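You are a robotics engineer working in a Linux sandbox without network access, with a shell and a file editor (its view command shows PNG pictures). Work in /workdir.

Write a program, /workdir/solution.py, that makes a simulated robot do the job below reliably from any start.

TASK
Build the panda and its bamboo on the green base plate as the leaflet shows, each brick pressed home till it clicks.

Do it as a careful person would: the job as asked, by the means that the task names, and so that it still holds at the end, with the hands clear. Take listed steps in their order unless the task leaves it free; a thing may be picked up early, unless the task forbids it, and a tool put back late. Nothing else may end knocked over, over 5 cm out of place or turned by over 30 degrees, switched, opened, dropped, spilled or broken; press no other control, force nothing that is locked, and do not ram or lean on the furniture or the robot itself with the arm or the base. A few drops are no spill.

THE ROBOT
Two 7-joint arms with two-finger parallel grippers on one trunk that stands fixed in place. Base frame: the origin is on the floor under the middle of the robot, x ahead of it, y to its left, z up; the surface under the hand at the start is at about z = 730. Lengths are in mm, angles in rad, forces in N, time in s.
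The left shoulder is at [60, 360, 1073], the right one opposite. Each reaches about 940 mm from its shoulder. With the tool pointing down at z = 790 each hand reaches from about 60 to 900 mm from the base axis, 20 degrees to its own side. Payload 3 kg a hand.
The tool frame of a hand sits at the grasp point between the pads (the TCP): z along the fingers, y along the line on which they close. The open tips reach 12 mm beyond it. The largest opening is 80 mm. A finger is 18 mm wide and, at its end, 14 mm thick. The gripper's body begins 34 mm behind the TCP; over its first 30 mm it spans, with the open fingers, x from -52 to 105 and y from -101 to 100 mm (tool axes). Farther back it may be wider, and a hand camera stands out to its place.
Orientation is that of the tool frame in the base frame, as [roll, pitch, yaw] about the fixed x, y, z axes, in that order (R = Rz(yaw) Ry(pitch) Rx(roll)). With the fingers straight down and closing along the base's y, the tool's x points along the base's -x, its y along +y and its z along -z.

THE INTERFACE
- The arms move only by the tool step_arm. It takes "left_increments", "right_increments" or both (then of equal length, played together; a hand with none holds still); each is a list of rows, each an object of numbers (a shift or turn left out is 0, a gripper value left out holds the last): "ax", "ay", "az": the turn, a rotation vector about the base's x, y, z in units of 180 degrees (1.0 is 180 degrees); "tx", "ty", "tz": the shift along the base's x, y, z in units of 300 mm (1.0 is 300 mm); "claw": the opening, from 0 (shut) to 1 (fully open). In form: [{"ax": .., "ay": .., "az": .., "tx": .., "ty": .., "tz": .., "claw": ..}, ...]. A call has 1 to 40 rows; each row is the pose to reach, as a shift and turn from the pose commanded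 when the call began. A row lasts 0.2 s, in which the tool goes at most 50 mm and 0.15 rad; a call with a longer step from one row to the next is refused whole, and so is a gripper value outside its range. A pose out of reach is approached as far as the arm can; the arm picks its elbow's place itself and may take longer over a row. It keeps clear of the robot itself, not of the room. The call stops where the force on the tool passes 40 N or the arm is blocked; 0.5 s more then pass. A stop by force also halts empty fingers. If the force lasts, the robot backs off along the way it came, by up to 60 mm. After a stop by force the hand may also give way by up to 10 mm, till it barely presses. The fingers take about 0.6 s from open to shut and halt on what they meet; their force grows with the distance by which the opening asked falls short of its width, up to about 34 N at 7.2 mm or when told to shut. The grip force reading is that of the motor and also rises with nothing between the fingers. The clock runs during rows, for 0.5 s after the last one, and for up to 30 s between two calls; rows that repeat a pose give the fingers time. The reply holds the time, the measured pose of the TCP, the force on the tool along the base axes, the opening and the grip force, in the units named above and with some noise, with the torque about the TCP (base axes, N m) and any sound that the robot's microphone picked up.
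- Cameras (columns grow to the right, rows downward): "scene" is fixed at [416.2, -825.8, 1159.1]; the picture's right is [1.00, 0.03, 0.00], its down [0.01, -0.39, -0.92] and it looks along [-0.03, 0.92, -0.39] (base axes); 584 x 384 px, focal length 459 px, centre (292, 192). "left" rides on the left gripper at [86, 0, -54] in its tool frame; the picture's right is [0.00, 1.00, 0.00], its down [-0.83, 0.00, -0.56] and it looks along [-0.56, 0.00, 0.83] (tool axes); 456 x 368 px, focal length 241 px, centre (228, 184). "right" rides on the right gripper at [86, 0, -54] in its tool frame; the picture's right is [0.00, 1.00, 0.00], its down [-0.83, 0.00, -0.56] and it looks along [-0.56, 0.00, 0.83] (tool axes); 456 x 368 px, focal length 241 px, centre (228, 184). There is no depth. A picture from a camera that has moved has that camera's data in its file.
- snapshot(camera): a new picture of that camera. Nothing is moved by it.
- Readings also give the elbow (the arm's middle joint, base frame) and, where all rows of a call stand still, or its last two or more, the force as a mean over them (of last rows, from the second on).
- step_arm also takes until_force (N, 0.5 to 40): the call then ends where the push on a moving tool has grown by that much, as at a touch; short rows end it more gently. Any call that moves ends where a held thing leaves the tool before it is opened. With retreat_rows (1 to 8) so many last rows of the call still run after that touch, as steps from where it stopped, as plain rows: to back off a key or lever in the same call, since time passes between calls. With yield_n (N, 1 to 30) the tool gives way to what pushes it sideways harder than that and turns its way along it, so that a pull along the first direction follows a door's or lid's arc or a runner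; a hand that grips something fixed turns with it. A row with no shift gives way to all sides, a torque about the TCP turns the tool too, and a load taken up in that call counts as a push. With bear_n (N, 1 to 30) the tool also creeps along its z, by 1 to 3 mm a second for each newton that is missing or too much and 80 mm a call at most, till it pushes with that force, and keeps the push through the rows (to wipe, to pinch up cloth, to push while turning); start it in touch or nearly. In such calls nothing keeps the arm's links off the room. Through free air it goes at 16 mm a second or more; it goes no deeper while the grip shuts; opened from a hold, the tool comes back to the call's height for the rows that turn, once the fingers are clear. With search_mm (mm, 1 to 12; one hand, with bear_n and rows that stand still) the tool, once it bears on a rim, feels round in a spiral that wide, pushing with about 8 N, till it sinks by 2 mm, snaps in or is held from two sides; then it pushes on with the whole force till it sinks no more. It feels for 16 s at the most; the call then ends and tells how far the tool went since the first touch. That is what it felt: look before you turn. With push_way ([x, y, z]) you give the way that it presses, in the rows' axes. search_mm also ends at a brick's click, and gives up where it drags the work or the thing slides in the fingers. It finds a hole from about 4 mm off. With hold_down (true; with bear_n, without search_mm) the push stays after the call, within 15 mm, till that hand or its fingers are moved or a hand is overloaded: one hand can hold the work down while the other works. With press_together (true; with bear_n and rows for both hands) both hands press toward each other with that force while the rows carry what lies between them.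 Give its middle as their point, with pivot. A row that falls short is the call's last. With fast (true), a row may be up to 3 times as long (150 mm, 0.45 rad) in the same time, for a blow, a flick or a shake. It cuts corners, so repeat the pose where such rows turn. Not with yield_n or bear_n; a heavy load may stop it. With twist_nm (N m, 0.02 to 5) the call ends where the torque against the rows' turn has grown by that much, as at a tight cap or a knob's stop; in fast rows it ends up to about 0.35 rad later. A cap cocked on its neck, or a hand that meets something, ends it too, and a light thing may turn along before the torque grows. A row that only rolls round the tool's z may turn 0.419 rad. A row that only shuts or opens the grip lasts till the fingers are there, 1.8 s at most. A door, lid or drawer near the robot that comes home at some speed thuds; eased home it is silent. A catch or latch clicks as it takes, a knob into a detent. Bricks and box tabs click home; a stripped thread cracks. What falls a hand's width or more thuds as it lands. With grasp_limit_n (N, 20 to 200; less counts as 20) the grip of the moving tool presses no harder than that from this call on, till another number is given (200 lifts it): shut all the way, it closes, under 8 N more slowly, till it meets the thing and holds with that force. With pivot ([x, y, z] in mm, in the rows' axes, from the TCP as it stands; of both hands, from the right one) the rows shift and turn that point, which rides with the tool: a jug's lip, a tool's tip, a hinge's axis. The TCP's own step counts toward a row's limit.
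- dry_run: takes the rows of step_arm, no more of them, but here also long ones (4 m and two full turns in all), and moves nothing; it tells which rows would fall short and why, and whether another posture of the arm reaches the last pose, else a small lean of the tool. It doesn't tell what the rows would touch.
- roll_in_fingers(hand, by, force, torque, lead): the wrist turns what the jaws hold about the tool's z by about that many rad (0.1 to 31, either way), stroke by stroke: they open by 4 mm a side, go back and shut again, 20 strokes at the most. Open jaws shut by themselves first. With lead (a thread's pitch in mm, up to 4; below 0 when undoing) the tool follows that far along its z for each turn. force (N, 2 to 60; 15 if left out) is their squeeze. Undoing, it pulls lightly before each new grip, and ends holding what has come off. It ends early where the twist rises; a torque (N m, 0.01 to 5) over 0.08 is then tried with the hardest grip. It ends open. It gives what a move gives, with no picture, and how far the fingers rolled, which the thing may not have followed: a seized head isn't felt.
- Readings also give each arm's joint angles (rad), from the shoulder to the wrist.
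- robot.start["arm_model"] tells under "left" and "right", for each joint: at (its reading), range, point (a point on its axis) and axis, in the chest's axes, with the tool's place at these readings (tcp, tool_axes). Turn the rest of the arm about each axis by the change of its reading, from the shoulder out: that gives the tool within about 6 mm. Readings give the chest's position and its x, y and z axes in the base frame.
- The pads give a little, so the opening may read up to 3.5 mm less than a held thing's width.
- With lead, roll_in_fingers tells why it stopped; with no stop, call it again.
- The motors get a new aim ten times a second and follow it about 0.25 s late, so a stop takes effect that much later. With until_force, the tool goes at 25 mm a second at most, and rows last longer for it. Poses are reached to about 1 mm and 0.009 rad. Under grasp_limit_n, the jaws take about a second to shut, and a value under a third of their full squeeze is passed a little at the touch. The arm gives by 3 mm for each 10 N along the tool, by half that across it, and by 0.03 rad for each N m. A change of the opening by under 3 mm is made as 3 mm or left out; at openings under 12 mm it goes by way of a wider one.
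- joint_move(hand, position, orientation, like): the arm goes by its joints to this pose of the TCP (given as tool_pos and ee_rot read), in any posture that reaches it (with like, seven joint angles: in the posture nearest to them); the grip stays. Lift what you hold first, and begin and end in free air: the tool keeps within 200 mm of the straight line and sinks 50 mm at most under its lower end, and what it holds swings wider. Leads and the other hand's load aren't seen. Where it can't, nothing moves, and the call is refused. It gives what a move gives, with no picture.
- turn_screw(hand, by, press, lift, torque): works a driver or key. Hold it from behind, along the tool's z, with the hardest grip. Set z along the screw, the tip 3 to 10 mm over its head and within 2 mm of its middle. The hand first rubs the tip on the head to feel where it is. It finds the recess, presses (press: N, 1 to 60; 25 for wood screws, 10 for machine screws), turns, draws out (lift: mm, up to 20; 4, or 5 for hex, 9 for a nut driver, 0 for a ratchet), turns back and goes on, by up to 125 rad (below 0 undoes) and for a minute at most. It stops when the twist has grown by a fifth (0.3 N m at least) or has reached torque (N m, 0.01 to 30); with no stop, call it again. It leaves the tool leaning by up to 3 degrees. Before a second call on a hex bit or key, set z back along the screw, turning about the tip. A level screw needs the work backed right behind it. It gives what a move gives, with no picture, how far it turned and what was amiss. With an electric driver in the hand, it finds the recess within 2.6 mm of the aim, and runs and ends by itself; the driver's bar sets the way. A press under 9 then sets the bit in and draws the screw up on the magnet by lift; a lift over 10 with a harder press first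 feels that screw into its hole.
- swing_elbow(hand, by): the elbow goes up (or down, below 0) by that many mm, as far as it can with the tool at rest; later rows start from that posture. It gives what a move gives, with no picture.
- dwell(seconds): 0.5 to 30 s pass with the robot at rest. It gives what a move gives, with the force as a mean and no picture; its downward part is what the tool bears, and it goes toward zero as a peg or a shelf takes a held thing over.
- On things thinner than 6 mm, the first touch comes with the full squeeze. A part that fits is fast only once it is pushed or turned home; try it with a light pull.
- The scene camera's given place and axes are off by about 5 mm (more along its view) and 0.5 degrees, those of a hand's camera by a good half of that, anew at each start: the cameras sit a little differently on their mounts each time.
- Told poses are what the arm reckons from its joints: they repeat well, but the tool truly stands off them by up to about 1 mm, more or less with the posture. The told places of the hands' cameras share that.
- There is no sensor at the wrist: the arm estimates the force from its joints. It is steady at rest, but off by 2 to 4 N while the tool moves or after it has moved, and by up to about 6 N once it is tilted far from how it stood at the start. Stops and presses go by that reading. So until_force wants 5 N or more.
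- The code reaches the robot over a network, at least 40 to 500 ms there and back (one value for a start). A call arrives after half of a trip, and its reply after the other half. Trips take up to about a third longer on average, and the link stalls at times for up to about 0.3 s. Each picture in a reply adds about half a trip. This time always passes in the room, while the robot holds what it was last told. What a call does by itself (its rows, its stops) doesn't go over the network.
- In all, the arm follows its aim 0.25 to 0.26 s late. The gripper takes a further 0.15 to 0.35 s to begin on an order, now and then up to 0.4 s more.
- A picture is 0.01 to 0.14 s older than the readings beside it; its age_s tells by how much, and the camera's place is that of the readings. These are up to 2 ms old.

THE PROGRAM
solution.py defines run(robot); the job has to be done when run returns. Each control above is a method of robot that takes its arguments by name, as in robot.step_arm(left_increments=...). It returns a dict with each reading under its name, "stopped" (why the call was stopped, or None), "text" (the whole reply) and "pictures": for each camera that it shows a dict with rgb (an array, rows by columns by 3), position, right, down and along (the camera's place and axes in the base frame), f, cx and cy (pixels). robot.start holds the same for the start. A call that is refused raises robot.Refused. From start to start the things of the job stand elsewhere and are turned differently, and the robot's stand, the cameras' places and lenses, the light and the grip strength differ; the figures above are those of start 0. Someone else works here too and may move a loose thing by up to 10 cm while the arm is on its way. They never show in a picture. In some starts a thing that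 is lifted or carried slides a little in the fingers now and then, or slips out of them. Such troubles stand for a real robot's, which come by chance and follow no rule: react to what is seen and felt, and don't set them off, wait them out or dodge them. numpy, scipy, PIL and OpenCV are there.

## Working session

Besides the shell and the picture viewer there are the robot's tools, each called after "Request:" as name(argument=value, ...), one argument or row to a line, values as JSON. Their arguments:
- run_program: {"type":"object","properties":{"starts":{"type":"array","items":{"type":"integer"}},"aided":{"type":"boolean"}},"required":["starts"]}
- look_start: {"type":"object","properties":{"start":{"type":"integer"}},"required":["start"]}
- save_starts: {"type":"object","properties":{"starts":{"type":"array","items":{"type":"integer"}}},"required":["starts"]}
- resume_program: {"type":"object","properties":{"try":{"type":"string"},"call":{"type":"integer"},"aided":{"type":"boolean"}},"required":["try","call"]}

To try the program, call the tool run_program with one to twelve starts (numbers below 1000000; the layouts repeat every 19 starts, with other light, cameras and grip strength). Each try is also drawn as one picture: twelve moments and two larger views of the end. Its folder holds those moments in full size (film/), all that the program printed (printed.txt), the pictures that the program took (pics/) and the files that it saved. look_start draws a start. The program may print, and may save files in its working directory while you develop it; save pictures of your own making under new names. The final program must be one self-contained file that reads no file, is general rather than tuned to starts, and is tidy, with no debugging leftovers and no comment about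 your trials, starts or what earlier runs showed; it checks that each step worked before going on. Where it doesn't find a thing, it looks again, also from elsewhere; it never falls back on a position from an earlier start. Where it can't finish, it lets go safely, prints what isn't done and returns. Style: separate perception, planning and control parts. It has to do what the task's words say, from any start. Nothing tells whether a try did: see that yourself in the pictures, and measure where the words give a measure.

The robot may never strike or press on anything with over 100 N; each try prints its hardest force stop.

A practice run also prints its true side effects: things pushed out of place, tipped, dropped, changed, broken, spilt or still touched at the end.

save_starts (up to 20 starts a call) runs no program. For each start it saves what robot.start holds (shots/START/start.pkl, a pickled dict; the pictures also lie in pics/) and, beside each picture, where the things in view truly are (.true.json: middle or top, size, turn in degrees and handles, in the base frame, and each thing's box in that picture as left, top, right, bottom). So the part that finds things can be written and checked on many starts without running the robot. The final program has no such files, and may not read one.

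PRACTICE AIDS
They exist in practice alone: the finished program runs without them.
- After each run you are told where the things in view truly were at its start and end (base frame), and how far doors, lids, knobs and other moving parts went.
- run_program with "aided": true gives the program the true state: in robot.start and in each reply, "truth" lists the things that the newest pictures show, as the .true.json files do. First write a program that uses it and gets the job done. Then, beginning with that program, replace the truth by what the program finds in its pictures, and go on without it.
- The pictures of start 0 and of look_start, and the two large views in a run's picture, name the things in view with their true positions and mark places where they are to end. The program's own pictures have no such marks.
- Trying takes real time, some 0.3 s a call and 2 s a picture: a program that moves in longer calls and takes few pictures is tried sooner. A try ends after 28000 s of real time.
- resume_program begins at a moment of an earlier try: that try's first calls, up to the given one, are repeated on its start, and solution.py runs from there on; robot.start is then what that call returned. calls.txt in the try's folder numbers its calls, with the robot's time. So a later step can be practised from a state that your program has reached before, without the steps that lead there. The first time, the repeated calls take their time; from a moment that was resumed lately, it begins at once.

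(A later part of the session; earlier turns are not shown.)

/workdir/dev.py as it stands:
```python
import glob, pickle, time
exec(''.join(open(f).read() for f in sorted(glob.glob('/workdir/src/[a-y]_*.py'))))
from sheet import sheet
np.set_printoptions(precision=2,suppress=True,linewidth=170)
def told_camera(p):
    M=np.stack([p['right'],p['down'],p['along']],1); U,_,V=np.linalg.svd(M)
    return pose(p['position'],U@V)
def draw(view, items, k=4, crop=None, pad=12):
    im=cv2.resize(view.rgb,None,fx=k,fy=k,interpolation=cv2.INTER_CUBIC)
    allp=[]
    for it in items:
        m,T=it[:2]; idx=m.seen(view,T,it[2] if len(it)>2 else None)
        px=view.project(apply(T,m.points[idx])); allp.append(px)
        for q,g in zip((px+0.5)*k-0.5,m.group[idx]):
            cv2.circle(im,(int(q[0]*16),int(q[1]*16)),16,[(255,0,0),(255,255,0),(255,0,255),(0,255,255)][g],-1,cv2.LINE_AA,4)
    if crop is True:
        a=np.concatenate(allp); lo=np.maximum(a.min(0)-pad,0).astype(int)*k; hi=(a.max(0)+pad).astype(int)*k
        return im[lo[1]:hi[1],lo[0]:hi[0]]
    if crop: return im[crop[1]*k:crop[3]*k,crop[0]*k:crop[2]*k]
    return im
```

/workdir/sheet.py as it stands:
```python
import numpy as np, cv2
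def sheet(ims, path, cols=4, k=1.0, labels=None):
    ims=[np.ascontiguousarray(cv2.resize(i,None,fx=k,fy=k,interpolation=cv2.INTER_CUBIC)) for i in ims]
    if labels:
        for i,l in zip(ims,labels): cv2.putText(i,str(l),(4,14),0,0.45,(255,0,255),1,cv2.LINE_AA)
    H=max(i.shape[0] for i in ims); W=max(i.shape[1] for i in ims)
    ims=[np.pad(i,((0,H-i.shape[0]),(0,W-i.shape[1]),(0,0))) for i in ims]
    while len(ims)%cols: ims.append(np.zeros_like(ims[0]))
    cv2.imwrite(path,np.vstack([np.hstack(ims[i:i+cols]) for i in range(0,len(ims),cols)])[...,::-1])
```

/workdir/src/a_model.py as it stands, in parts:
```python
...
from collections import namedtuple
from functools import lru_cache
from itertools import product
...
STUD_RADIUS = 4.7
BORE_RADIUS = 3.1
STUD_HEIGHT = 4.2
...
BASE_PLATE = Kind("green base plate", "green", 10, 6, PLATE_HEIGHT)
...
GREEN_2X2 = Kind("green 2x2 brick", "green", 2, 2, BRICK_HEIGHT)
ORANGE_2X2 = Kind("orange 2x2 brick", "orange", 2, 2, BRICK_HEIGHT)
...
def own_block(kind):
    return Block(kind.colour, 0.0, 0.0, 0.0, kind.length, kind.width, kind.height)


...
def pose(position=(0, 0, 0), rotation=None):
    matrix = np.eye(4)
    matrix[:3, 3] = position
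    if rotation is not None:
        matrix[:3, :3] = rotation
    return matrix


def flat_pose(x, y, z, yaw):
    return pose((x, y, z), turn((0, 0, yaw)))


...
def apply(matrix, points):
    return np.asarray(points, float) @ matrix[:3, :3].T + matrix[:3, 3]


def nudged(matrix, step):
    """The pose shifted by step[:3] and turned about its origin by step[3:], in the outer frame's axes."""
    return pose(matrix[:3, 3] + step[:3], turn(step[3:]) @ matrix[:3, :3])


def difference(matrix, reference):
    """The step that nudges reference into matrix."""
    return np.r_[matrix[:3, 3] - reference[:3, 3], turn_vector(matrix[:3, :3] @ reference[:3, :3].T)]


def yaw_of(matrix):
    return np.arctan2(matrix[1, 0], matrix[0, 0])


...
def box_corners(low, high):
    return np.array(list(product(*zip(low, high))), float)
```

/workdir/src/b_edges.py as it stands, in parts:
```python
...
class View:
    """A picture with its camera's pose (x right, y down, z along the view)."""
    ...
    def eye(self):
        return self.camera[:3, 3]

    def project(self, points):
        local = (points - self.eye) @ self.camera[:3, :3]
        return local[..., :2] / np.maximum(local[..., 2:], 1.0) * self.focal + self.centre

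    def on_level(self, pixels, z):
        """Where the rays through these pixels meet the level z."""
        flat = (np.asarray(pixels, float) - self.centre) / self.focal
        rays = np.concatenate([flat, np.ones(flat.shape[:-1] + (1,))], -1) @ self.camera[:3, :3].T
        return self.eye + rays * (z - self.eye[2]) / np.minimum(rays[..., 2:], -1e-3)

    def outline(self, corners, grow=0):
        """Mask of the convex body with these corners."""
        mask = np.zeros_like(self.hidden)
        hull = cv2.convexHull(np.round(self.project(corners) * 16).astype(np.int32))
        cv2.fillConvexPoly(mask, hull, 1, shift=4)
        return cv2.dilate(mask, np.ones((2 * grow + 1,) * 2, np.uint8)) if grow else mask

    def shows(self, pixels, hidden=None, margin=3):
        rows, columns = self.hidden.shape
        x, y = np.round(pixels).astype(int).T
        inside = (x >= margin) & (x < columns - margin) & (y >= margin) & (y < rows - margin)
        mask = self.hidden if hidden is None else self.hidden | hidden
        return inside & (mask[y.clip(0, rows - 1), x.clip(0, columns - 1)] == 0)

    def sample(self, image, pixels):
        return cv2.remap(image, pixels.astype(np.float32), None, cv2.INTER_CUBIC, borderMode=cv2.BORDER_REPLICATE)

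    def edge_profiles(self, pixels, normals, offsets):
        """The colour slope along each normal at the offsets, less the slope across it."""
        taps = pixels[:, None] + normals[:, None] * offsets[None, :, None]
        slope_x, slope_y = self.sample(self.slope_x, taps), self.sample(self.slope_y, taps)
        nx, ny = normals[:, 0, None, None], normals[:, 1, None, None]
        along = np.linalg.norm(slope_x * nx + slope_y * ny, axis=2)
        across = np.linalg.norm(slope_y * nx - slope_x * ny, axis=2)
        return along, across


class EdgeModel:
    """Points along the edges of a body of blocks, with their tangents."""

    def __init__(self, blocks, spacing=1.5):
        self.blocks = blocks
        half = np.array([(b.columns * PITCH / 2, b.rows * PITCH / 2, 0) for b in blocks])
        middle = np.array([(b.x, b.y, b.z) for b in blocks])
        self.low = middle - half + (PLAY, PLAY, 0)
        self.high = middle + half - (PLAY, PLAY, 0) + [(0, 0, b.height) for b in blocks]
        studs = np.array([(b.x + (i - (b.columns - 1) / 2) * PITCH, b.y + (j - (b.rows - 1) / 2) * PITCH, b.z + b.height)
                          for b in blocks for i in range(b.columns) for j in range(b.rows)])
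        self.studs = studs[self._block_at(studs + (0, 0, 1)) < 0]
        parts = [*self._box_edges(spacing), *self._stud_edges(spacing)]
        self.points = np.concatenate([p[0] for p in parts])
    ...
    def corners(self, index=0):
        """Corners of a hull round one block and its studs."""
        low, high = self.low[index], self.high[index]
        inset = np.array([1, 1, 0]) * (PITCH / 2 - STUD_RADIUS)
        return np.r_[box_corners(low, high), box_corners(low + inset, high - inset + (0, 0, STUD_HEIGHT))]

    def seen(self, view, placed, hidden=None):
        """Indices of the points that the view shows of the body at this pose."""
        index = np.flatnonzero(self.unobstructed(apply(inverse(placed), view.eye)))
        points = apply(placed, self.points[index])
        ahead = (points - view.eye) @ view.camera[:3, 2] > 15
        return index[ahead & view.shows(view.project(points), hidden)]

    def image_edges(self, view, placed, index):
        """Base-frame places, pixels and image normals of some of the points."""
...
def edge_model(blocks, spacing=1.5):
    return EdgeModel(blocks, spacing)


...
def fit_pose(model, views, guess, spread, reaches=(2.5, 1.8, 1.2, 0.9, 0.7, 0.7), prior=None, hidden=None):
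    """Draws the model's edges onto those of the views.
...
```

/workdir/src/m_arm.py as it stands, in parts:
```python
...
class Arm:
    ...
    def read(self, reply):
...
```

View /workdir/v/a.png

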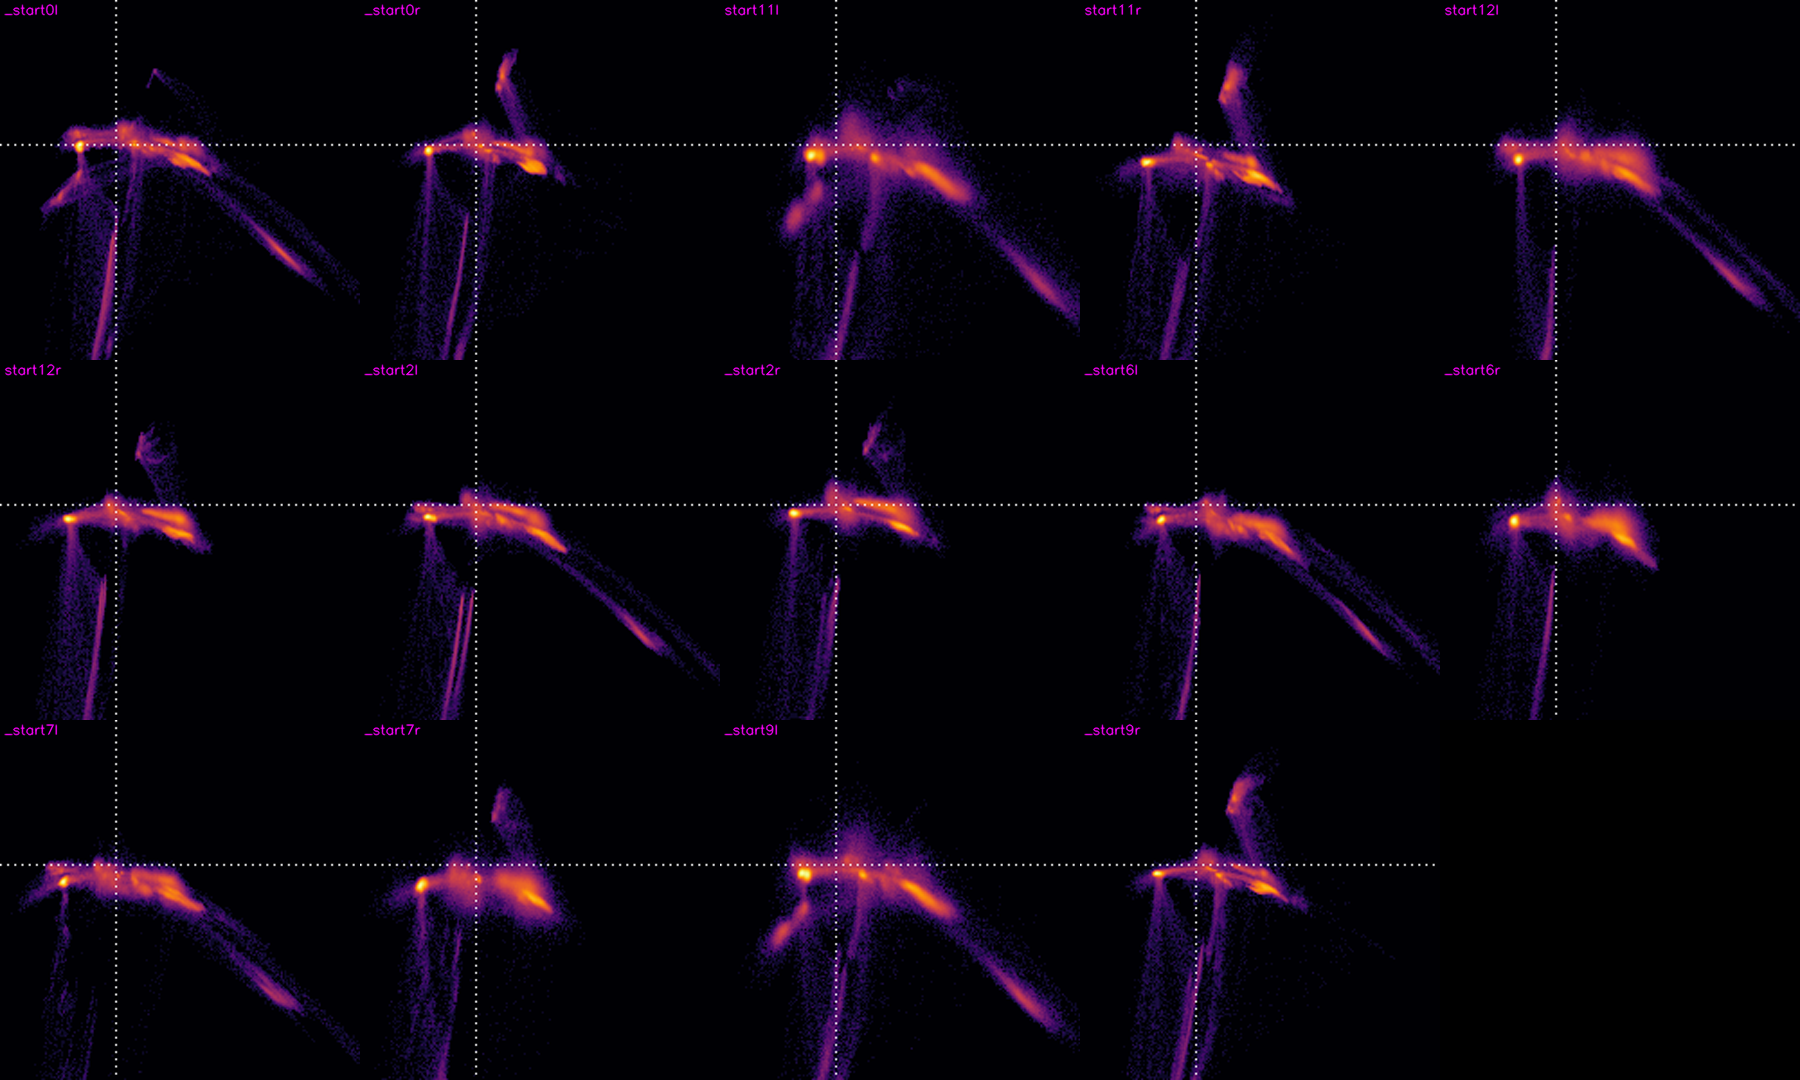

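```bash
cd /workdir; sed -i 's/^BORE_RADIUS = 3.1/BORE_RADIUS = 2.8/' src/a_model.py
python3 - <<'EOF'
import re
s=open('src/a_model.py').read()
s=s.replace("from functools import lru_cache","from functools import cached_property, lru_cache")
open('src/a_model.py','w').write(s)
s=open('src/b_edges.py').read()
s=s.replace('''        return along, across

''','''        return along, across

    @cached_property
    def edge_field(self):
        """Thinned edges as vectors of twice their normal's angle, so that both polarities count alike."""
        xx, yy = (self.slope_x ** 2).sum(2), (self.slope_y ** 2).sum(2)
        xy = 2 * (self.slope_x * self.slope_y).sum(2)
        power = np.hypot(xx - yy, xy) + 1e-6
        angle = 0.5 * np.arctan2(xy, xx - yy)
        normal = np.dstack([np.cos(angle), np.sin(angle)])
        grid = np.dstack(np.meshgrid(np.arange(xx.shape[1]), np.arange(xx.shape[0])))
        ridge = (power >= self.sample(power, grid + normal)) & (power >= self.sample(power, grid - normal))
        weight = ridge / (power + (5 * self.grain) ** 2)
        return 2.2 * cv2.GaussianBlur(np.dstack([(xx - yy) * weight, xy * weight]).astype(np.float32), (0, 0), 0.9)

''',1)
s+='''def match_scores(view, model, placed, radius, region=None, hidden=None):
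    """How well the body's picture matches the view at each shift of up to radius pixels.

    With a region (a map of the body's colour), its outline also has to enclose that colour.
    """
    index = model.seen(view, placed, hidden)
    if len(index) < 12:
        return np.zeros((2 * radius + 1,) * 2)
    _, pixels, normals = model.image_edges(view, placed, index)
    low = np.floor(pixels.min(0)).astype(int) - 5
    size = np.ceil(pixels.max(0)).astype(int) + 6 - low
    weights = np.where(model.group[index] == model.BOX, 1.0, 0.5)
    doubled = np.stack([normals[:, 0] ** 2 - normals[:, 1] ** 2, 2 * normals[:, 0] * normals[:, 1]], 1)
    template = np.zeros((size[1], size[0], 2), np.float32)
    np.add.at(template, tuple((np.round(pixels).astype(int) - low).T[::-1]), doubled * (weights / weights.sum())[:, None])
    scores = cv2.matchTemplate(window(view.edge_field, low - radius, size + 2 * radius), template, cv2.TM_CCORR)
    if region is not None:
        inside, ring = inside_and_ring(window(view.outline(apply(placed, model.corners())), low, size))
        template = (inside / max(inside.sum(), 1) - ring / max(ring.sum(), 1)).astype(np.float32)
        scores = scores + cv2.matchTemplate(window(region, low - radius, size + 2 * radius), template, cv2.TM_CCORR)
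    return scores


def window(image, low, size):
    """A cut of the image, filled up with zeros beyond its border."""
    shift = np.float32([[1, 0, -low[0]], [0, 1, -low[1]]])
    return cv2.warpAffine(image, shift, (int(size[0]), int(size[1])), flags=cv2.INTER_NEAREST)


def inside_and_ring(outline):
    """The inner part of a mask, and a band a little outside it."""
    def disc(radius):
        return cv2.getStructuringElement(cv2.MORPH_ELLIPSE, (2 * radius + 1,) * 2)
    return cv2.erode(outline, disc(1)) > 0, cv2.dilate(outline, disc(4)) > cv2.dilate(outline, disc(1))


def slide_to_match(view, model, placed, radius, region=None, hidden=None, anchor=None):
    """The best score within radius pixels, and the pose slid there at its own height."""
    scores = match_scores(view, model, placed, radius, region, hidden)
    row, column = np.unravel_index(scores.argmax(), scores.shape)
    anchor = apply(placed, (0, 0, model.high[0, 2])) if anchor is None else anchor
    there = view.on_level(view.project(anchor) + (column - radius, row - radius), anchor[2])
    return float(scores[row, column]), nudged(placed, np.r_[there - anchor, 0, 0, 0])


'''
open('src/b_edges.py','w').write(s)
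EOF
cat >> dev.py <<'EOF'
def kind_of(name):
    n=name.replace('two','2').replace('-by-','x').replace('four','4').replace('six','6').replace('one','1').replace('building ','')
    return next(k for k in globals().values() if isinstance(k,Kind) and k.name==n)
def truth_pose(t):
    k=kind_of(t['name']); return flat_pose(t['centre'][0],t['centre'][1],t['centre'][2]-(k.height+4.2)/2-0.3,np.radians(t['yaw']))
EOF
cat > t.py <<'EOF'
from dev import *
from collections import defaultdict
def chroma(rgb):
    im=np.log(cv2.GaussianBlur(rgb.astype(np.float32),(0,0),.8)+4)
    return im[...,0]-im[...,2], im[...,1]-(im[...,0]+im[...,2])/2, im[...,1]
for d in sorted(glob.glob('runs/00[78]_*')):
    P,T=pickle.load(open(d+'/pics.pkl','rb'))
    for side in ('left','right'):
        S=defaultdict(list)
        for p in P:
            if p['side']!=side or p['tag']!='survey': continue
            v=View(p,told_camera(p)); v.hidden[250:]=1
            a,b,l=chroma(v.rgb)
            h,e=np.histogram(a[:250][a[:250]<0.12],60,(-1,.2)); a0=e[h.argmax()]+.01
            mat=abs(a-a0)<.08; b0=np.median(b[mat]); a-=a0; b-=b0
            wood=(a>.65)&(a<1.25)&(b>-.04)&(b<.15)&(l>np.median(l[mat])-.6)
            bg=cv2.GaussianBlur(l*mat,(0,0),25)/(cv2.GaussianBlur(mat.astype(np.float32),(0,0),25)+1e-6)
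            near=cv2.GaussianBlur(mat.astype(np.float32),(0,0),25)>.2
            S['wood']+=[np.c_[a,b,l-bg].reshape(1,-1)[:0].reshape(0,3),np.stack([a,b,l-bg],-1)[wood&near]]
            for t in T:
                k=kind_of(t['name']); m=edge_model((own_block(k),),2.5); G=truth_pose(t)
                if t['tilt'] or not v.shows(v.project(apply(G,m.corners()))).all(): continue
                s,G=slide_to_match(v,m,G,5)
                f=fit_pose(m,[v],G,[2,2,.3,.01,.01,.05],reaches=(1.5,1,.7))
                ins,_=inside_and_ring(v.outline(apply(f.pose,m.corners())))
                X=np.stack([a,b,l-bg],-1)[ins]
                S[k.colour].append(np.median(X,0)[None]); S['sup'+k.colour].append([[f.support,s,0]])
        print(d[-7:],side[0],round(a0,2),' '.join(f"{c}: a{np.percentile(np.concatenate(S[c])[:,0],[2,98])} l{np.percentile(np.concatenate(S[c])[:,2],[2,98])}" for c in ('wood','white','black')), 'gb',np.concatenate(S['green'])[:,1].min().round(2),'sup',[np.concatenate(S['sup'+c])[:,0].min().round(2).item() for c in ('white','black')])
EOF
python3 t.py
```

```text
_start0 l -0.25 wood: a[0.66 0.82] l[-0.29  0.3 ] white: a[0.32 0.39] l[0.33 0.39] black: a[0.05 0.33] l[-1.47 -0.36] gb 0.37 sup [0.58, 0.5]
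_start0 r -0.33 wood: a[0.66 0.79] l[-0.22  0.32] white: a[0.34 0.37] l[0.24 0.47] black: a[0.28 0.32] l[-1.56 -0.32] gb 0.85 sup [0.56, 0.57]
start11 l -0.17 wood: a[0.66 0.91] l[-0.38  0.33] white: a[0.31 0.44] l[0.25 0.46] black: a[0.22 0.39] l[-1.28 -0.68] gb 0.51 sup [0.58, 0.56]
start11 r -0.33 wood: a[0.66 0.81] l[-0.32  0.28] white: a[0.32 0.39] l[0.3  0.47] black: a[0.02 0.36] l[-1.63 -0.58] gb 0.5 sup [0.65, 0.55]Traceback (most recent call last):
  File "/workdir/t.py", line 28, in <module>
    print(d[-7:],side[0],round(a0,2),' '.join(f"{c}: a{np.percentile(np.concatenate(S[c])[:,0],[2,98])} l{np.percentile(np.concatenate(S[c])[:,2],[2,98])}" for c in ('wood','white','black')), 'gb',np.concatenate(S['green'])[:,1].min().round(2),'sup',[np.concatenate(S['sup'+c])[:,0].min().round(2).item() for c in ('white','black')])
                                                                                                                                                                                                     ~~~~~~~~~~~~~~^^^^^^^^^^^^
ValueError: need at least one array to concatenate
```

```bash
cd /workdir; cat > src/c_colour.py <<'EOF'
# ======================================================================================
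# Perception: colours, and finding loose bricks
# ======================================================================================

def ramp(values, zero, one):
    return np.clip((values - zero) / (one - zero), 0, 1).astype(np.float32)


def tints(rgb):
    """Warmth (red over blue), greenness and brightness of each pixel, as logarithms."""
    red, green, blue = cv2.split(np.log(cv2.GaussianBlur(rgb.astype(np.float32), (0, 0), 0.8) + 4))
    return red - blue, green - (red + blue) / 2, green


def mat_tint(views, near=None):
    """Warmth and greenness of the mat in these views: the bluest of the large, even patches."""
    warmth, greenness = (np.concatenate([tints(v.rgb)[i][v.hidden == 0] for v in views]) for i in (0, 1))
    plain = np.abs(greenness) < 0.2
    counts, bins = np.histogram(warmth[plain], 150, (-1.5, 1.5))
    counts = np.convolve(counts, [1, 2, 3, 2, 1], "same") / 3
    middles = bins[:-1] + 0.01
    if near is None:
        first = middles[np.argmax(counts > 0.35 * counts.max())]
        counts = counts * (middles < first + 0.15)
    else:
        counts = counts * (np.abs(middles - near[0]) < 0.12)
        if counts.max() < 0.05 * len(warmth):
            return near
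    mat = plain & (np.abs(warmth - middles[counts.argmax()]) < 0.05)
    return float(np.median(warmth[mat])), float(np.median(greenness[mat]))


def colour_maps(view, reference):
    """How much each pixel looks like mat, wood or a brick's colour. The mat's tint takes the camera's cast out."""
    warmth, greenness, brightness = tints(view.rgb)
    reference = mat_tint([view], reference)
    warmth, greenness = warmth - reference[0], greenness - reference[1]
    shown = view.hidden == 0
    mat = (np.abs(warmth) < 0.17) & (np.abs(greenness) < 0.07) & shown
    wood = (warmth > 0.58) & (warmth < 1.2) & (greenness > -0.05) & (greenness < 0.2) & shown
    ground = mat | wood
    if not ground.any():
        ground = shown
    ground = ground & (brightness > np.median(brightness[ground]) - 0.9)
    for _ in range(2):
        small = cv2.resize(np.dstack([brightness * ground, ground]).astype(np.float32), None, fx=0.25, fy=0.25,
                           interpolation=cv2.INTER_AREA)
        small = cv2.GaussianBlur(small, (0, 0), 5) + 0.01 * cv2.GaussianBlur(small, (0, 0), 25) + 1e-5 * small.mean((0, 1))
        light = brightness - cv2.resize(small[..., 0] / small[..., 1], brightness.shape[::-1])
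        ground = ground & (light > -0.45)
    green = ramp(greenness - 0.25 * np.maximum(warmth - 0.5, 0), 0.1, 0.2)
    orange = ramp(warmth, 1.1, 1.35) * ramp(light, -1.2, -0.8)
    grey = ramp(warmth, 0.12, 0.22) * ramp(warmth, 0.62, 0.5) * ramp(greenness, -0.14, -0.08)
    white = np.maximum(grey * ramp(light, -0.45, -0.1), ramp(light, 0.2, 0.35) * ramp(warmth, 0.62, 0.5))
    black = np.maximum(grey * ramp(light, 0.0, -0.25), ramp(light, -0.5, -0.8))
    maps = {"mat": mat & ground, "wood": wood & ground, "green": green, "orange": orange,
            "white": white * (1 - green), "black": black * (1 - green) * (1 - orange)}
    return {name: np.float32(values * shown) for name, values in maps.items()}


Sighting = namedtuple("Sighting", "kind pose quality")


def loose_model(kind):
    return edge_model((own_block(kind),), 2.5 if kind is BASE_PLATE else 1.5)


def symmetry(kind):
    return np.pi / 2 if kind.length == kind.width else np.pi


def outline_quality(view, maps, kind, placed):
    """How well the kind's outline at this pose parts its colour from the surroundings, and how much of those is bare."""
    outline = view.outline(apply(placed, loose_model(kind).corners()))
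    inside, ring = inside_and_ring(outline)
    inside, ring = inside & (view.hidden == 0), ring & (view.hidden == 0)
    if inside.sum() < 10 or ring.sum() < 10:
        return 0.0, 0.0
    colour = maps[kind.colour]
    return colour[inside].mean() - colour[ring].mean(), (maps["mat"] + maps["wood"])[ring].mean()


def judge(view, maps, kind, guess, spread):
    """Fits a kind near a guess. The quality adds up edges and outline; a true brick gets over 1."""
    fit = fit_pose(loose_model(kind), [view], guess, spread, reaches=(1.8, 1.3, 1.0, 0.8))
    return Sighting(kind, fit.pose, fit.support + outline_quality(view, maps, kind, fit.pose)[0])


def explain_patch(view, maps, patch, kinds, level):
    """The sightings of all kinds that could lie in a patch of their colour, the likeliest first."""
    rows, columns = np.nonzero(patch)
    middle = np.array([columns.min() + columns.max(), rows.min() + rows.max()]) / 2
    extent = max(np.ptp(rows), np.ptp(columns)) / 2
    region = maps[kinds[0].colour] * cv2.dilate(patch, np.ones((7, 7), np.uint8))
    sightings = []
    for kind in kinds:
        model = loose_model(kind)
        x, y, _ = view.on_level(middle, level + kind.height * 0.6)
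        area = view.outline(apply(flat_pose(x, y, level, 0), model.corners())).sum()
        if not 0.5 < len(rows) / max(area, 1) < 9:
            continue
        radius = int(np.clip(extent - 0.4 * np.sqrt(area), 4, 60))
        step = min(0.2, 0.45 / kind.length)
        matches = [slide_to_match(view, model, flat_pose(x, y, level, yaw), radius, region)
                   for yaw in np.arange(0, symmetry(kind), step)]
        _, guess = max(matches, key=lambda match: match[0])
        sightings.append(judge(view, maps, kind, guess, [3, 3, 3, 0.05, 0.05, 0.1]))
    return sorted(sightings, key=lambda s: -s.quality)


def find_bricks(view, maps, kinds, level, wanted=lambda place: True):
    """All upright bricks of these kinds in a view: for each, its sightings as the kinds that it may be."""
    found = []
    for colour in sorted({kind.colour for kind in kinds}):
        alike = [kind for kind in kinds if kind.colour == colour]
        mask = cv2.morphologyEx(np.uint8(maps[colour] > 0.4), cv2.MORPH_CLOSE, np.ones((2, 2), np.uint8))
        for _ in range(3):
            mask = cv2.morphologyEx(mask, cv2.MORPH_OPEN, np.ones((4, 4), np.uint8))
            count, labels, _, middles = cv2.connectedComponentsWithStats(mask)
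            for label in range(1, count):
                patch = np.uint8(labels == label)
                ring = inside_and_ring(patch)[1] & (view.hidden == 0)
                bare = (maps["mat"] + maps["wood"])[ring].sum() / max(ring.sum(), 1)
                sightings = []
                if bare > 0.3 and wanted(view.on_level(middles[label], level + 10)):
                    sightings = explain_patch(view, maps, patch, alike, level)
                if not sightings or sightings[0].quality < 0.9:
                    mask[patch > 0] = 0
                    continue
                corners = apply(sightings[0].pose, loose_model(sightings[0].kind).corners())
                mask[view.outline(corners, grow=2) > 0] = 0
                if view.shows(view.project(corners), margin=2).all():
                    found.append(sightings)
    return found


EOF
cat >> src/h_path.py <<'EOF'
def finger_hulls(opening):
    """Corners of the pads and of the shanks above them, in the tool frame."""
    hulls = []
    for side in (np.array([1, 1, 1]), np.array([1, -1, 1])):
        inner = opening / 2
        hulls.append(side * box_corners((-9, inner - 1, -9), (9, inner + 14, 12)))
        hulls.append(side * np.r_[box_corners((-9, inner + 6, -9), (9, inner + 16, -6)),
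                                  box_corners((-11, inner, -45), (11, inner + 28, -32))])
    return hulls


EOF
cat >> dev.py <<'EOF'
KINDS=[k for k in list(globals().values()) if isinstance(k,Kind)]
def make_view(p,err=np.eye(4),grow=8):
    v=View(p,told_camera(p)@err)
    for h in finger_hulls(p['opening']): v.hidden|=v.outline(apply(p['tool'],h),grow)
    return v
def paint(maps):
    C=dict(mat=(0,0,160),wood=(110,80,30),green=(0,255,0),orange=(255,140,0),white=(255,255,255),black=(255,0,255))
    return np.clip(sum(maps[k][...,None]*np.array(c) for k,c in C.items()),0,255).astype(np.uint8)
EOF
cat > t.py <<'EOF'
from dev import *
ims=[]
for d in sorted(glob.glob('runs/00[78]_*')):
    P,T=pickle.load(open(d+'/pics.pkl','rb'))
    seen={i:[] for i in range(len(T))}; extra=[]; t0=time.time()
    for side in ('left','right'):
        V=[make_view(p) for p in P if p['side']==side and p['tag']=='survey']
        ref=mat_tint(V)
        for j,v in enumerate(V):
            maps=colour_maps(v,ref)
            F=find_bricks(v,maps,KINDS,735)
            for ss in F:
                s=ss[0]
                dist=[np.hypot(*(s.pose[:2,3]-t['centre'][:2])) for t in T]; i=int(np.argmin(dist))
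                if dist[i]<15: seen[i].append((s.kind==kind_of(T[i]['name']),s,ss))
                else: extra.append(s)
            if d.endswith('start11') and j in (0,2): ims+=[draw(v,[(loose_model(s[0].kind),s[0].pose) for s in F],1)[::-1,::-1],paint(maps)[::-1,::-1]]
    print(d,round(time.time()-t0,1),'min q',min(s.quality for L in seen.values() for ok,s,_ in L if ok).round(2),'counts',[len(L) for L in seen.values()])
    for i,L in seen.items():
        for ok,s,ss in L:
            if not ok: print('   wrong',T[i]['name'],T[i]['tilt'],[(x.kind.name,round(float(x.quality),2)) for x in ss[:2]])
    print('   extra',[(s.kind.name[:9],*s.pose[:2,3].astype(int).tolist(),round(float(s.quality),2)) for s in extra if s.kind not in (GREEN_2X2,ORANGE_2X2) or s.quality<1.2])
sheet(ims,'v/a.png',4)
EOF
python3 t.py
```

```text
runs/007_start0 14.7 min q 1.31 counts [2, 1, 2, 2, 3, 3, 2, 3, 2, 2, 3, 2, 3, 2, 2, 3]
   wrong white two-by-two brick 0 [('white 2x2 plate', 1.57), ('white 2x2 brick', 1.55)]
   wrong white two-by-two brick 0 [('white 2x2 plate', 1.54), ('white 2x2 brick', 1.5)]
   extra [('green 2x2', 555, 109, 0.92), ('black 2x2', 291, 322, 1.63), ('black 2x2', 291, 317, 1.45), ('white 2x2', 643, -14, 0.99)]
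runs/007_start11 17.5 min q 1.35 counts [2, 1, 3, 2, 5, 2, 2, 2, 2, 2, 1, 2, 2, 2, 2, 3]
   wrong white two-by-two brick 0 [('white 2x2 plate', 1.64), ('white 2x2 brick', 1.52)]
   extra [('black 2x2', 454, 506, 1.44), ('black 1x2', 564, 750, 1.04), ('white 1x2', 703, 269, 0.95)]
runs/008_start12 17.7 min q 1.24 counts [1, 2, 3, 3, 4, 3, 3, 2, 3, 4, 4, 3, 2, 2, 2, 2, 3]
   wrong white two-by-two brick 14 [('white 2x2 plate', 1.39), ('white 2x2 brick', 1.29)]
   extra [('black 1x2', 528, 450, 1.11), ('black 1x2', 561, 450, 0.92), ('black 1x2', 708, 455, 0.99)]
runs/008_start2 16.9 min q 1.28 counts [2, 3, 2, 3, 4, 2, 2, 2, 2, 2, 2, 4, 4, 4, 3, 4, 2]
   wrong white two-by-two brick 0 [('white 2x2 plate', 1.5), ('white 2x2 brick', 1.45)]
   wrong white two-by-two building plate 19 [('white 1x2 brick', 1.41), ('white 2x2 plate', 1.35)]
   wrong white two-by-two brick 0 [('white 2x2 plate', 1.62), ('white 2x2 brick', 1.58)]
   wrong black two-by-two brick 13 [('black 1x2 brick', 1.52), ('black 2x2 brick', 1.37)]
   extra [('black 1x2', 534, 498, 0.98), ('white 1x2', 836, -181, 0.92), ('white 1x2', 666, 353, 1.39), ('white 1x2', 673, 384, 1.22), ('black 1x2', 775, -377, 0.95)]Traceback (most recent call last):
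  File "/workdir/t.py", line 15, in <module>
    if dist[i]<15: seen[i].append((s.kind==kind_of(T[i]['name']),s,ss))
                                           ~~~~~~~^^^^^^^^^^^^^^
  File "/workdir/dev.py", line 23, in kind_of
    return next(k for k in globals().values() if isinstance(k,Kind) and k.name==n)
StopIteration
```

View /workdir/v/a.png

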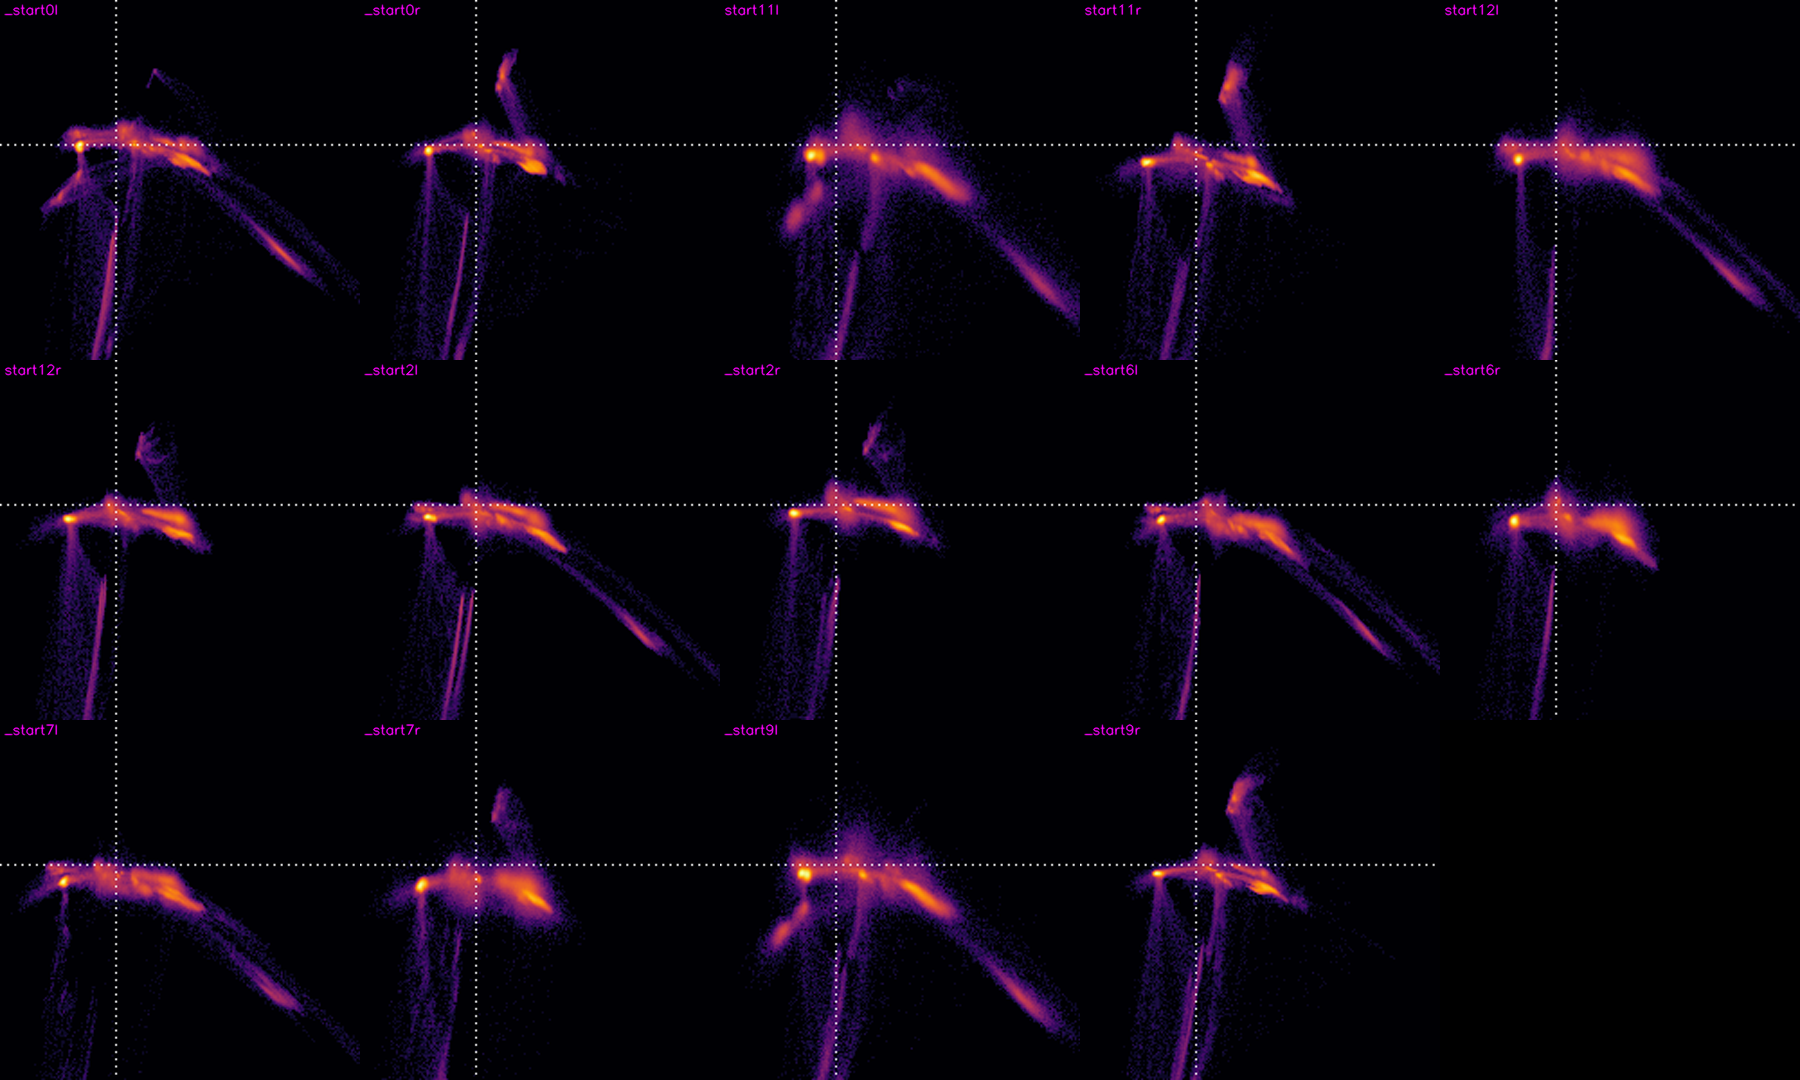

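```bash
cd /workdir; python3 - <<'EOF'
import pickle,glob
for d in sorted(glob.glob('runs/00[78]_*')):
    P,T=pickle.load(open(d+'/pics.pkl','rb'))
    for t in T:
        if 'brick' not in t['name'] and 'plate' not in t['name']: print(d,t)
EOF
cat > src/d_table.py <<'EOF'
# ======================================================================================
# Perception: the table, and the cameras' mounts
# ======================================================================================

TABLE_LEVEL = 730.0
MAT_THICKNESS = 6.0


class TableMap:
    """The mat's outline and the heights of whatever else stands on the table, carved from the views."""

    CELL = 3.0
    ORIGIN = np.array([100.0, -850.0])
    SHAPE = (340, 570)

    def __init__(self, looks, mat_level):
        self.mat_level, self.table_level = mat_level, mat_level - MAT_THICKNESS
        self.places = self.ORIGIN + self.CELL * np.dstack(np.mgrid[:self.SHAPE[0], :self.SHAPE[1]])
        self._find_mat(looks)
        self._carve(looks)

    def _read(self, view, image, level):
        pixels = view.project(np.dstack([self.places, np.full(self.SHAPE, level)]))
        return cv2.remap(image, pixels.astype(np.float32), None, cv2.INTER_LINEAR)

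    def _find_mat(self, looks):
        mat = sum(self._read(view, maps["mat"], self.mat_level) for view, maps in looks)
        wood = sum(self._read(view, maps["wood"], self.mat_level) for view, maps in looks)
        mask = cv2.morphologyEx(np.uint8(mat > wood + 0.3), cv2.MORPH_OPEN, np.ones((7, 7), np.uint8))
        _, labels, stats, _ = cv2.connectedComponentsWithStats(mask, connectivity=4)
        points = self.places[labels == 1 + stats[1:, cv2.CC_STAT_AREA].argmax()]
        middle, size, degrees = cv2.minAreaRect(points.astype(np.float32))
        self.mat_pose = flat_pose(*middle, self.mat_level, np.radians(degrees))
        self.mat_half = np.array(size) / 2 + self.CELL / 2

    def within_mat(self, points):
        """How far inside the mat's edge the points lie; below 0 outside."""
        points = np.asarray(points, float)
        local = (points[..., :2] - self.mat_pose[:2, 3]) @ self.mat_pose[:2, :2]
        return (self.mat_half - np.abs(local)).min(-1)

    def ground(self, points, margin=0.0):
        return np.where(self.within_mat(points) > -margin, self.mat_level, self.table_level)

    def _carve(self, looks):
        """A place is free from the height at which some camera sees bare table through it."""
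        bare = []
        for view, maps in looks:
            pixels = np.dstack(np.meshgrid(np.arange(view.rgb.shape[1]), np.arange(view.rgb.shape[0])))
            on_mat = self.within_mat(view.on_level(pixels, self.mat_level)) > -8
            mask = np.uint8(maps["wood"] + maps["mat"] * on_mat + maps["brick"] > 0.5)
            mask = cv2.morphologyEx(mask, cv2.MORPH_CLOSE, np.ones((4, 4), np.uint8))
            bare.append(np.float32(cv2.morphologyEx(mask, cv2.MORPH_OPEN, np.ones((7, 7), np.uint8))))
        height = np.full(self.SHAPE, 300.0)
        for level in np.r_[240:80:-20, 80:-1:-8]:
            free = sum(self._read(view, mask, self.table_level + level) for (view, _), mask in zip(looks, bare)) > 0.5
            height[free] = level
        _, labels, stats, _ = cv2.connectedComponentsWithStats(np.uint8(height == 0))
        top = np.zeros(self.SHAPE, np.uint8)
        cv2.fillConvexPoly(top, cv2.convexHull(cv2.findNonZero(np.uint8(labels == 1 + stats[1:, cv2.CC_STAT_AREA].argmax()))), 1)
        self.top = top > 0
        behind = np.maximum.accumulate(self.top, axis=0)
        height[~behind | (self.within_mat(self.places) > 4)] = 0
        # What the views can't bound is taken to rise no more steeply than the leaflet on its stand.
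        depth = cv2.distanceTransform(np.uint8(height > 0), cv2.DIST_L2, 5) * self.CELL
        self.height = np.minimum(height, np.maximum(LOW_THING_HEIGHT, LEAFLET_SLOPE * depth + 8))

    def cell(self, points):
        index = np.round((np.asarray(points)[..., :2] - self.ORIGIN) / self.CELL).astype(int)
        return tuple(np.moveaxis(index.clip(0, np.array(self.SHAPE) - 1), -1, 0))


LOW_THING_HEIGHT = 45.0
LEAFLET_SLOPE = np.tan(np.radians(60))


def solve_mount(shots, plate):
    """The camera's true pose in its told frame, and the plate's pose, from fits of the plate in several views.

    Each shot holds the told pose of the camera and the plate's pose as that camera saw it.
    """
    def misses(values):
        mount, placed = nudged(np.eye(4), values[:6]), nudged(plate, values[6:])
        rows = [difference(told @ mount @ seen, placed) / [0.4, 0.4, 0.4, 0.002, 0.002, 0.002] for told, seen in shots]
        level = placed[:2, 2] / 0.001
        return np.concatenate(rows + [values[:3] / 2.0, values[3:6] / 0.004, level])
    solution = least_squares(misses, np.zeros(12), loss="soft_l1", x_scale=[1, 1, 1, 0.005, 0.005, 0.005] * 2)
    return nudged(np.eye(4), solution.x[:6]), nudged(plate, solution.x[6:])


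EOF
cat > t.py <<'EOF'
from dev import *
ims=[];ims2=[]
for d in sorted(glob.glob('runs/00[78]_*')):
    P,T=pickle.load(open(d+'/pics.pkl','rb')); looks=[]
    for side in ('left','right'):
        V=[make_view(p) for p in P if p['side']==side and p['tag']=='survey']
        ref=mat_tint(V)
        for j,v in enumerate(V):
            maps=colour_maps(v,ref); F=find_bricks(v,maps,KINDS,735)
            if d.endswith('start11') and j in (0,2): ims2+=[draw(v,[(loose_model(s[0].kind),s[0].pose) for s in F],1)[::-1,::-1],paint(maps)[::-1,::-1]]
            maps['brick']=np.zeros_like(maps['mat'])
            for s in F:
                if s[0].quality>1.15: maps['brick']+=v.outline(apply(s[0].pose,loose_model(s[0].kind).corners()),3)
            looks.append((v,maps))
    pickle.dump(looks,open(f'v/looks{d[-2:]}.pkl','wb')) if 0 else None
    t=time.time(); M=TableMap(looks,736); print(d,M.mat_pose[:2,3],np.degrees(yaw_of(M.mat_pose)),M.mat_half*2,time.time()-t)
    im=cv2.applyColorMap(np.clip(M.height*2.5,0,255).astype(np.uint8),cv2.COLORMAP_TURBO)[...,::-1].copy()
    im[abs(M.within_mat(M.places))<2]=255
    for t in T:
        if 'brick' in t['name'] or 'plate' in t['name']:
            k=kind_of(t['name']); c=apply(truth_pose(t),box_corners((-k.length*8,-k.width*8,0),(k.length*8,k.width*8,0)))
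            cv2.polylines(im,[cv2.convexHull(np.stack(M.cell(c)[::-1],1).astype(np.int32))],True,(255,255,0))
    ims.append(im[::-1,::-1])
sheet(ims,'v/a.png',3); sheet(ims2,'v/b.png',4)
EOF
python3 t.py
```

```text
runs/007_start0 [460.   42.5] 89.99999999999999 [864. 363.] 2.3347129821777344
runs/007_start11 [409.  92.] 89.99999999999999 [855. 363.] 2.0866665840148926
runs/008_start12 [557.5 -55. ] 0.0 [360. 861.] 2.5466933250427246
runs/008_start2 [557.5 -11.5] 89.99999999999999 [858. 360.] 3.221705436706543
runs/008_start6 [612.02  38.07] 0.8126515746116638 [367.09 859.34] 2.71822190284729Traceback (most recent call last):
  File "/workdir/t.py", line 21, in <module>
    k=kind_of(t['name']); c=apply(truth_pose(t),box_corners((-k.length*8,-k.width*8,0),(k.length*8,k.width*8,0)))
  File "/workdir/dev.py", line 23, in kind_of
    return next(k for k in globals().values() if isinstance(k,Kind) and k.name==n)
StopIteration
```

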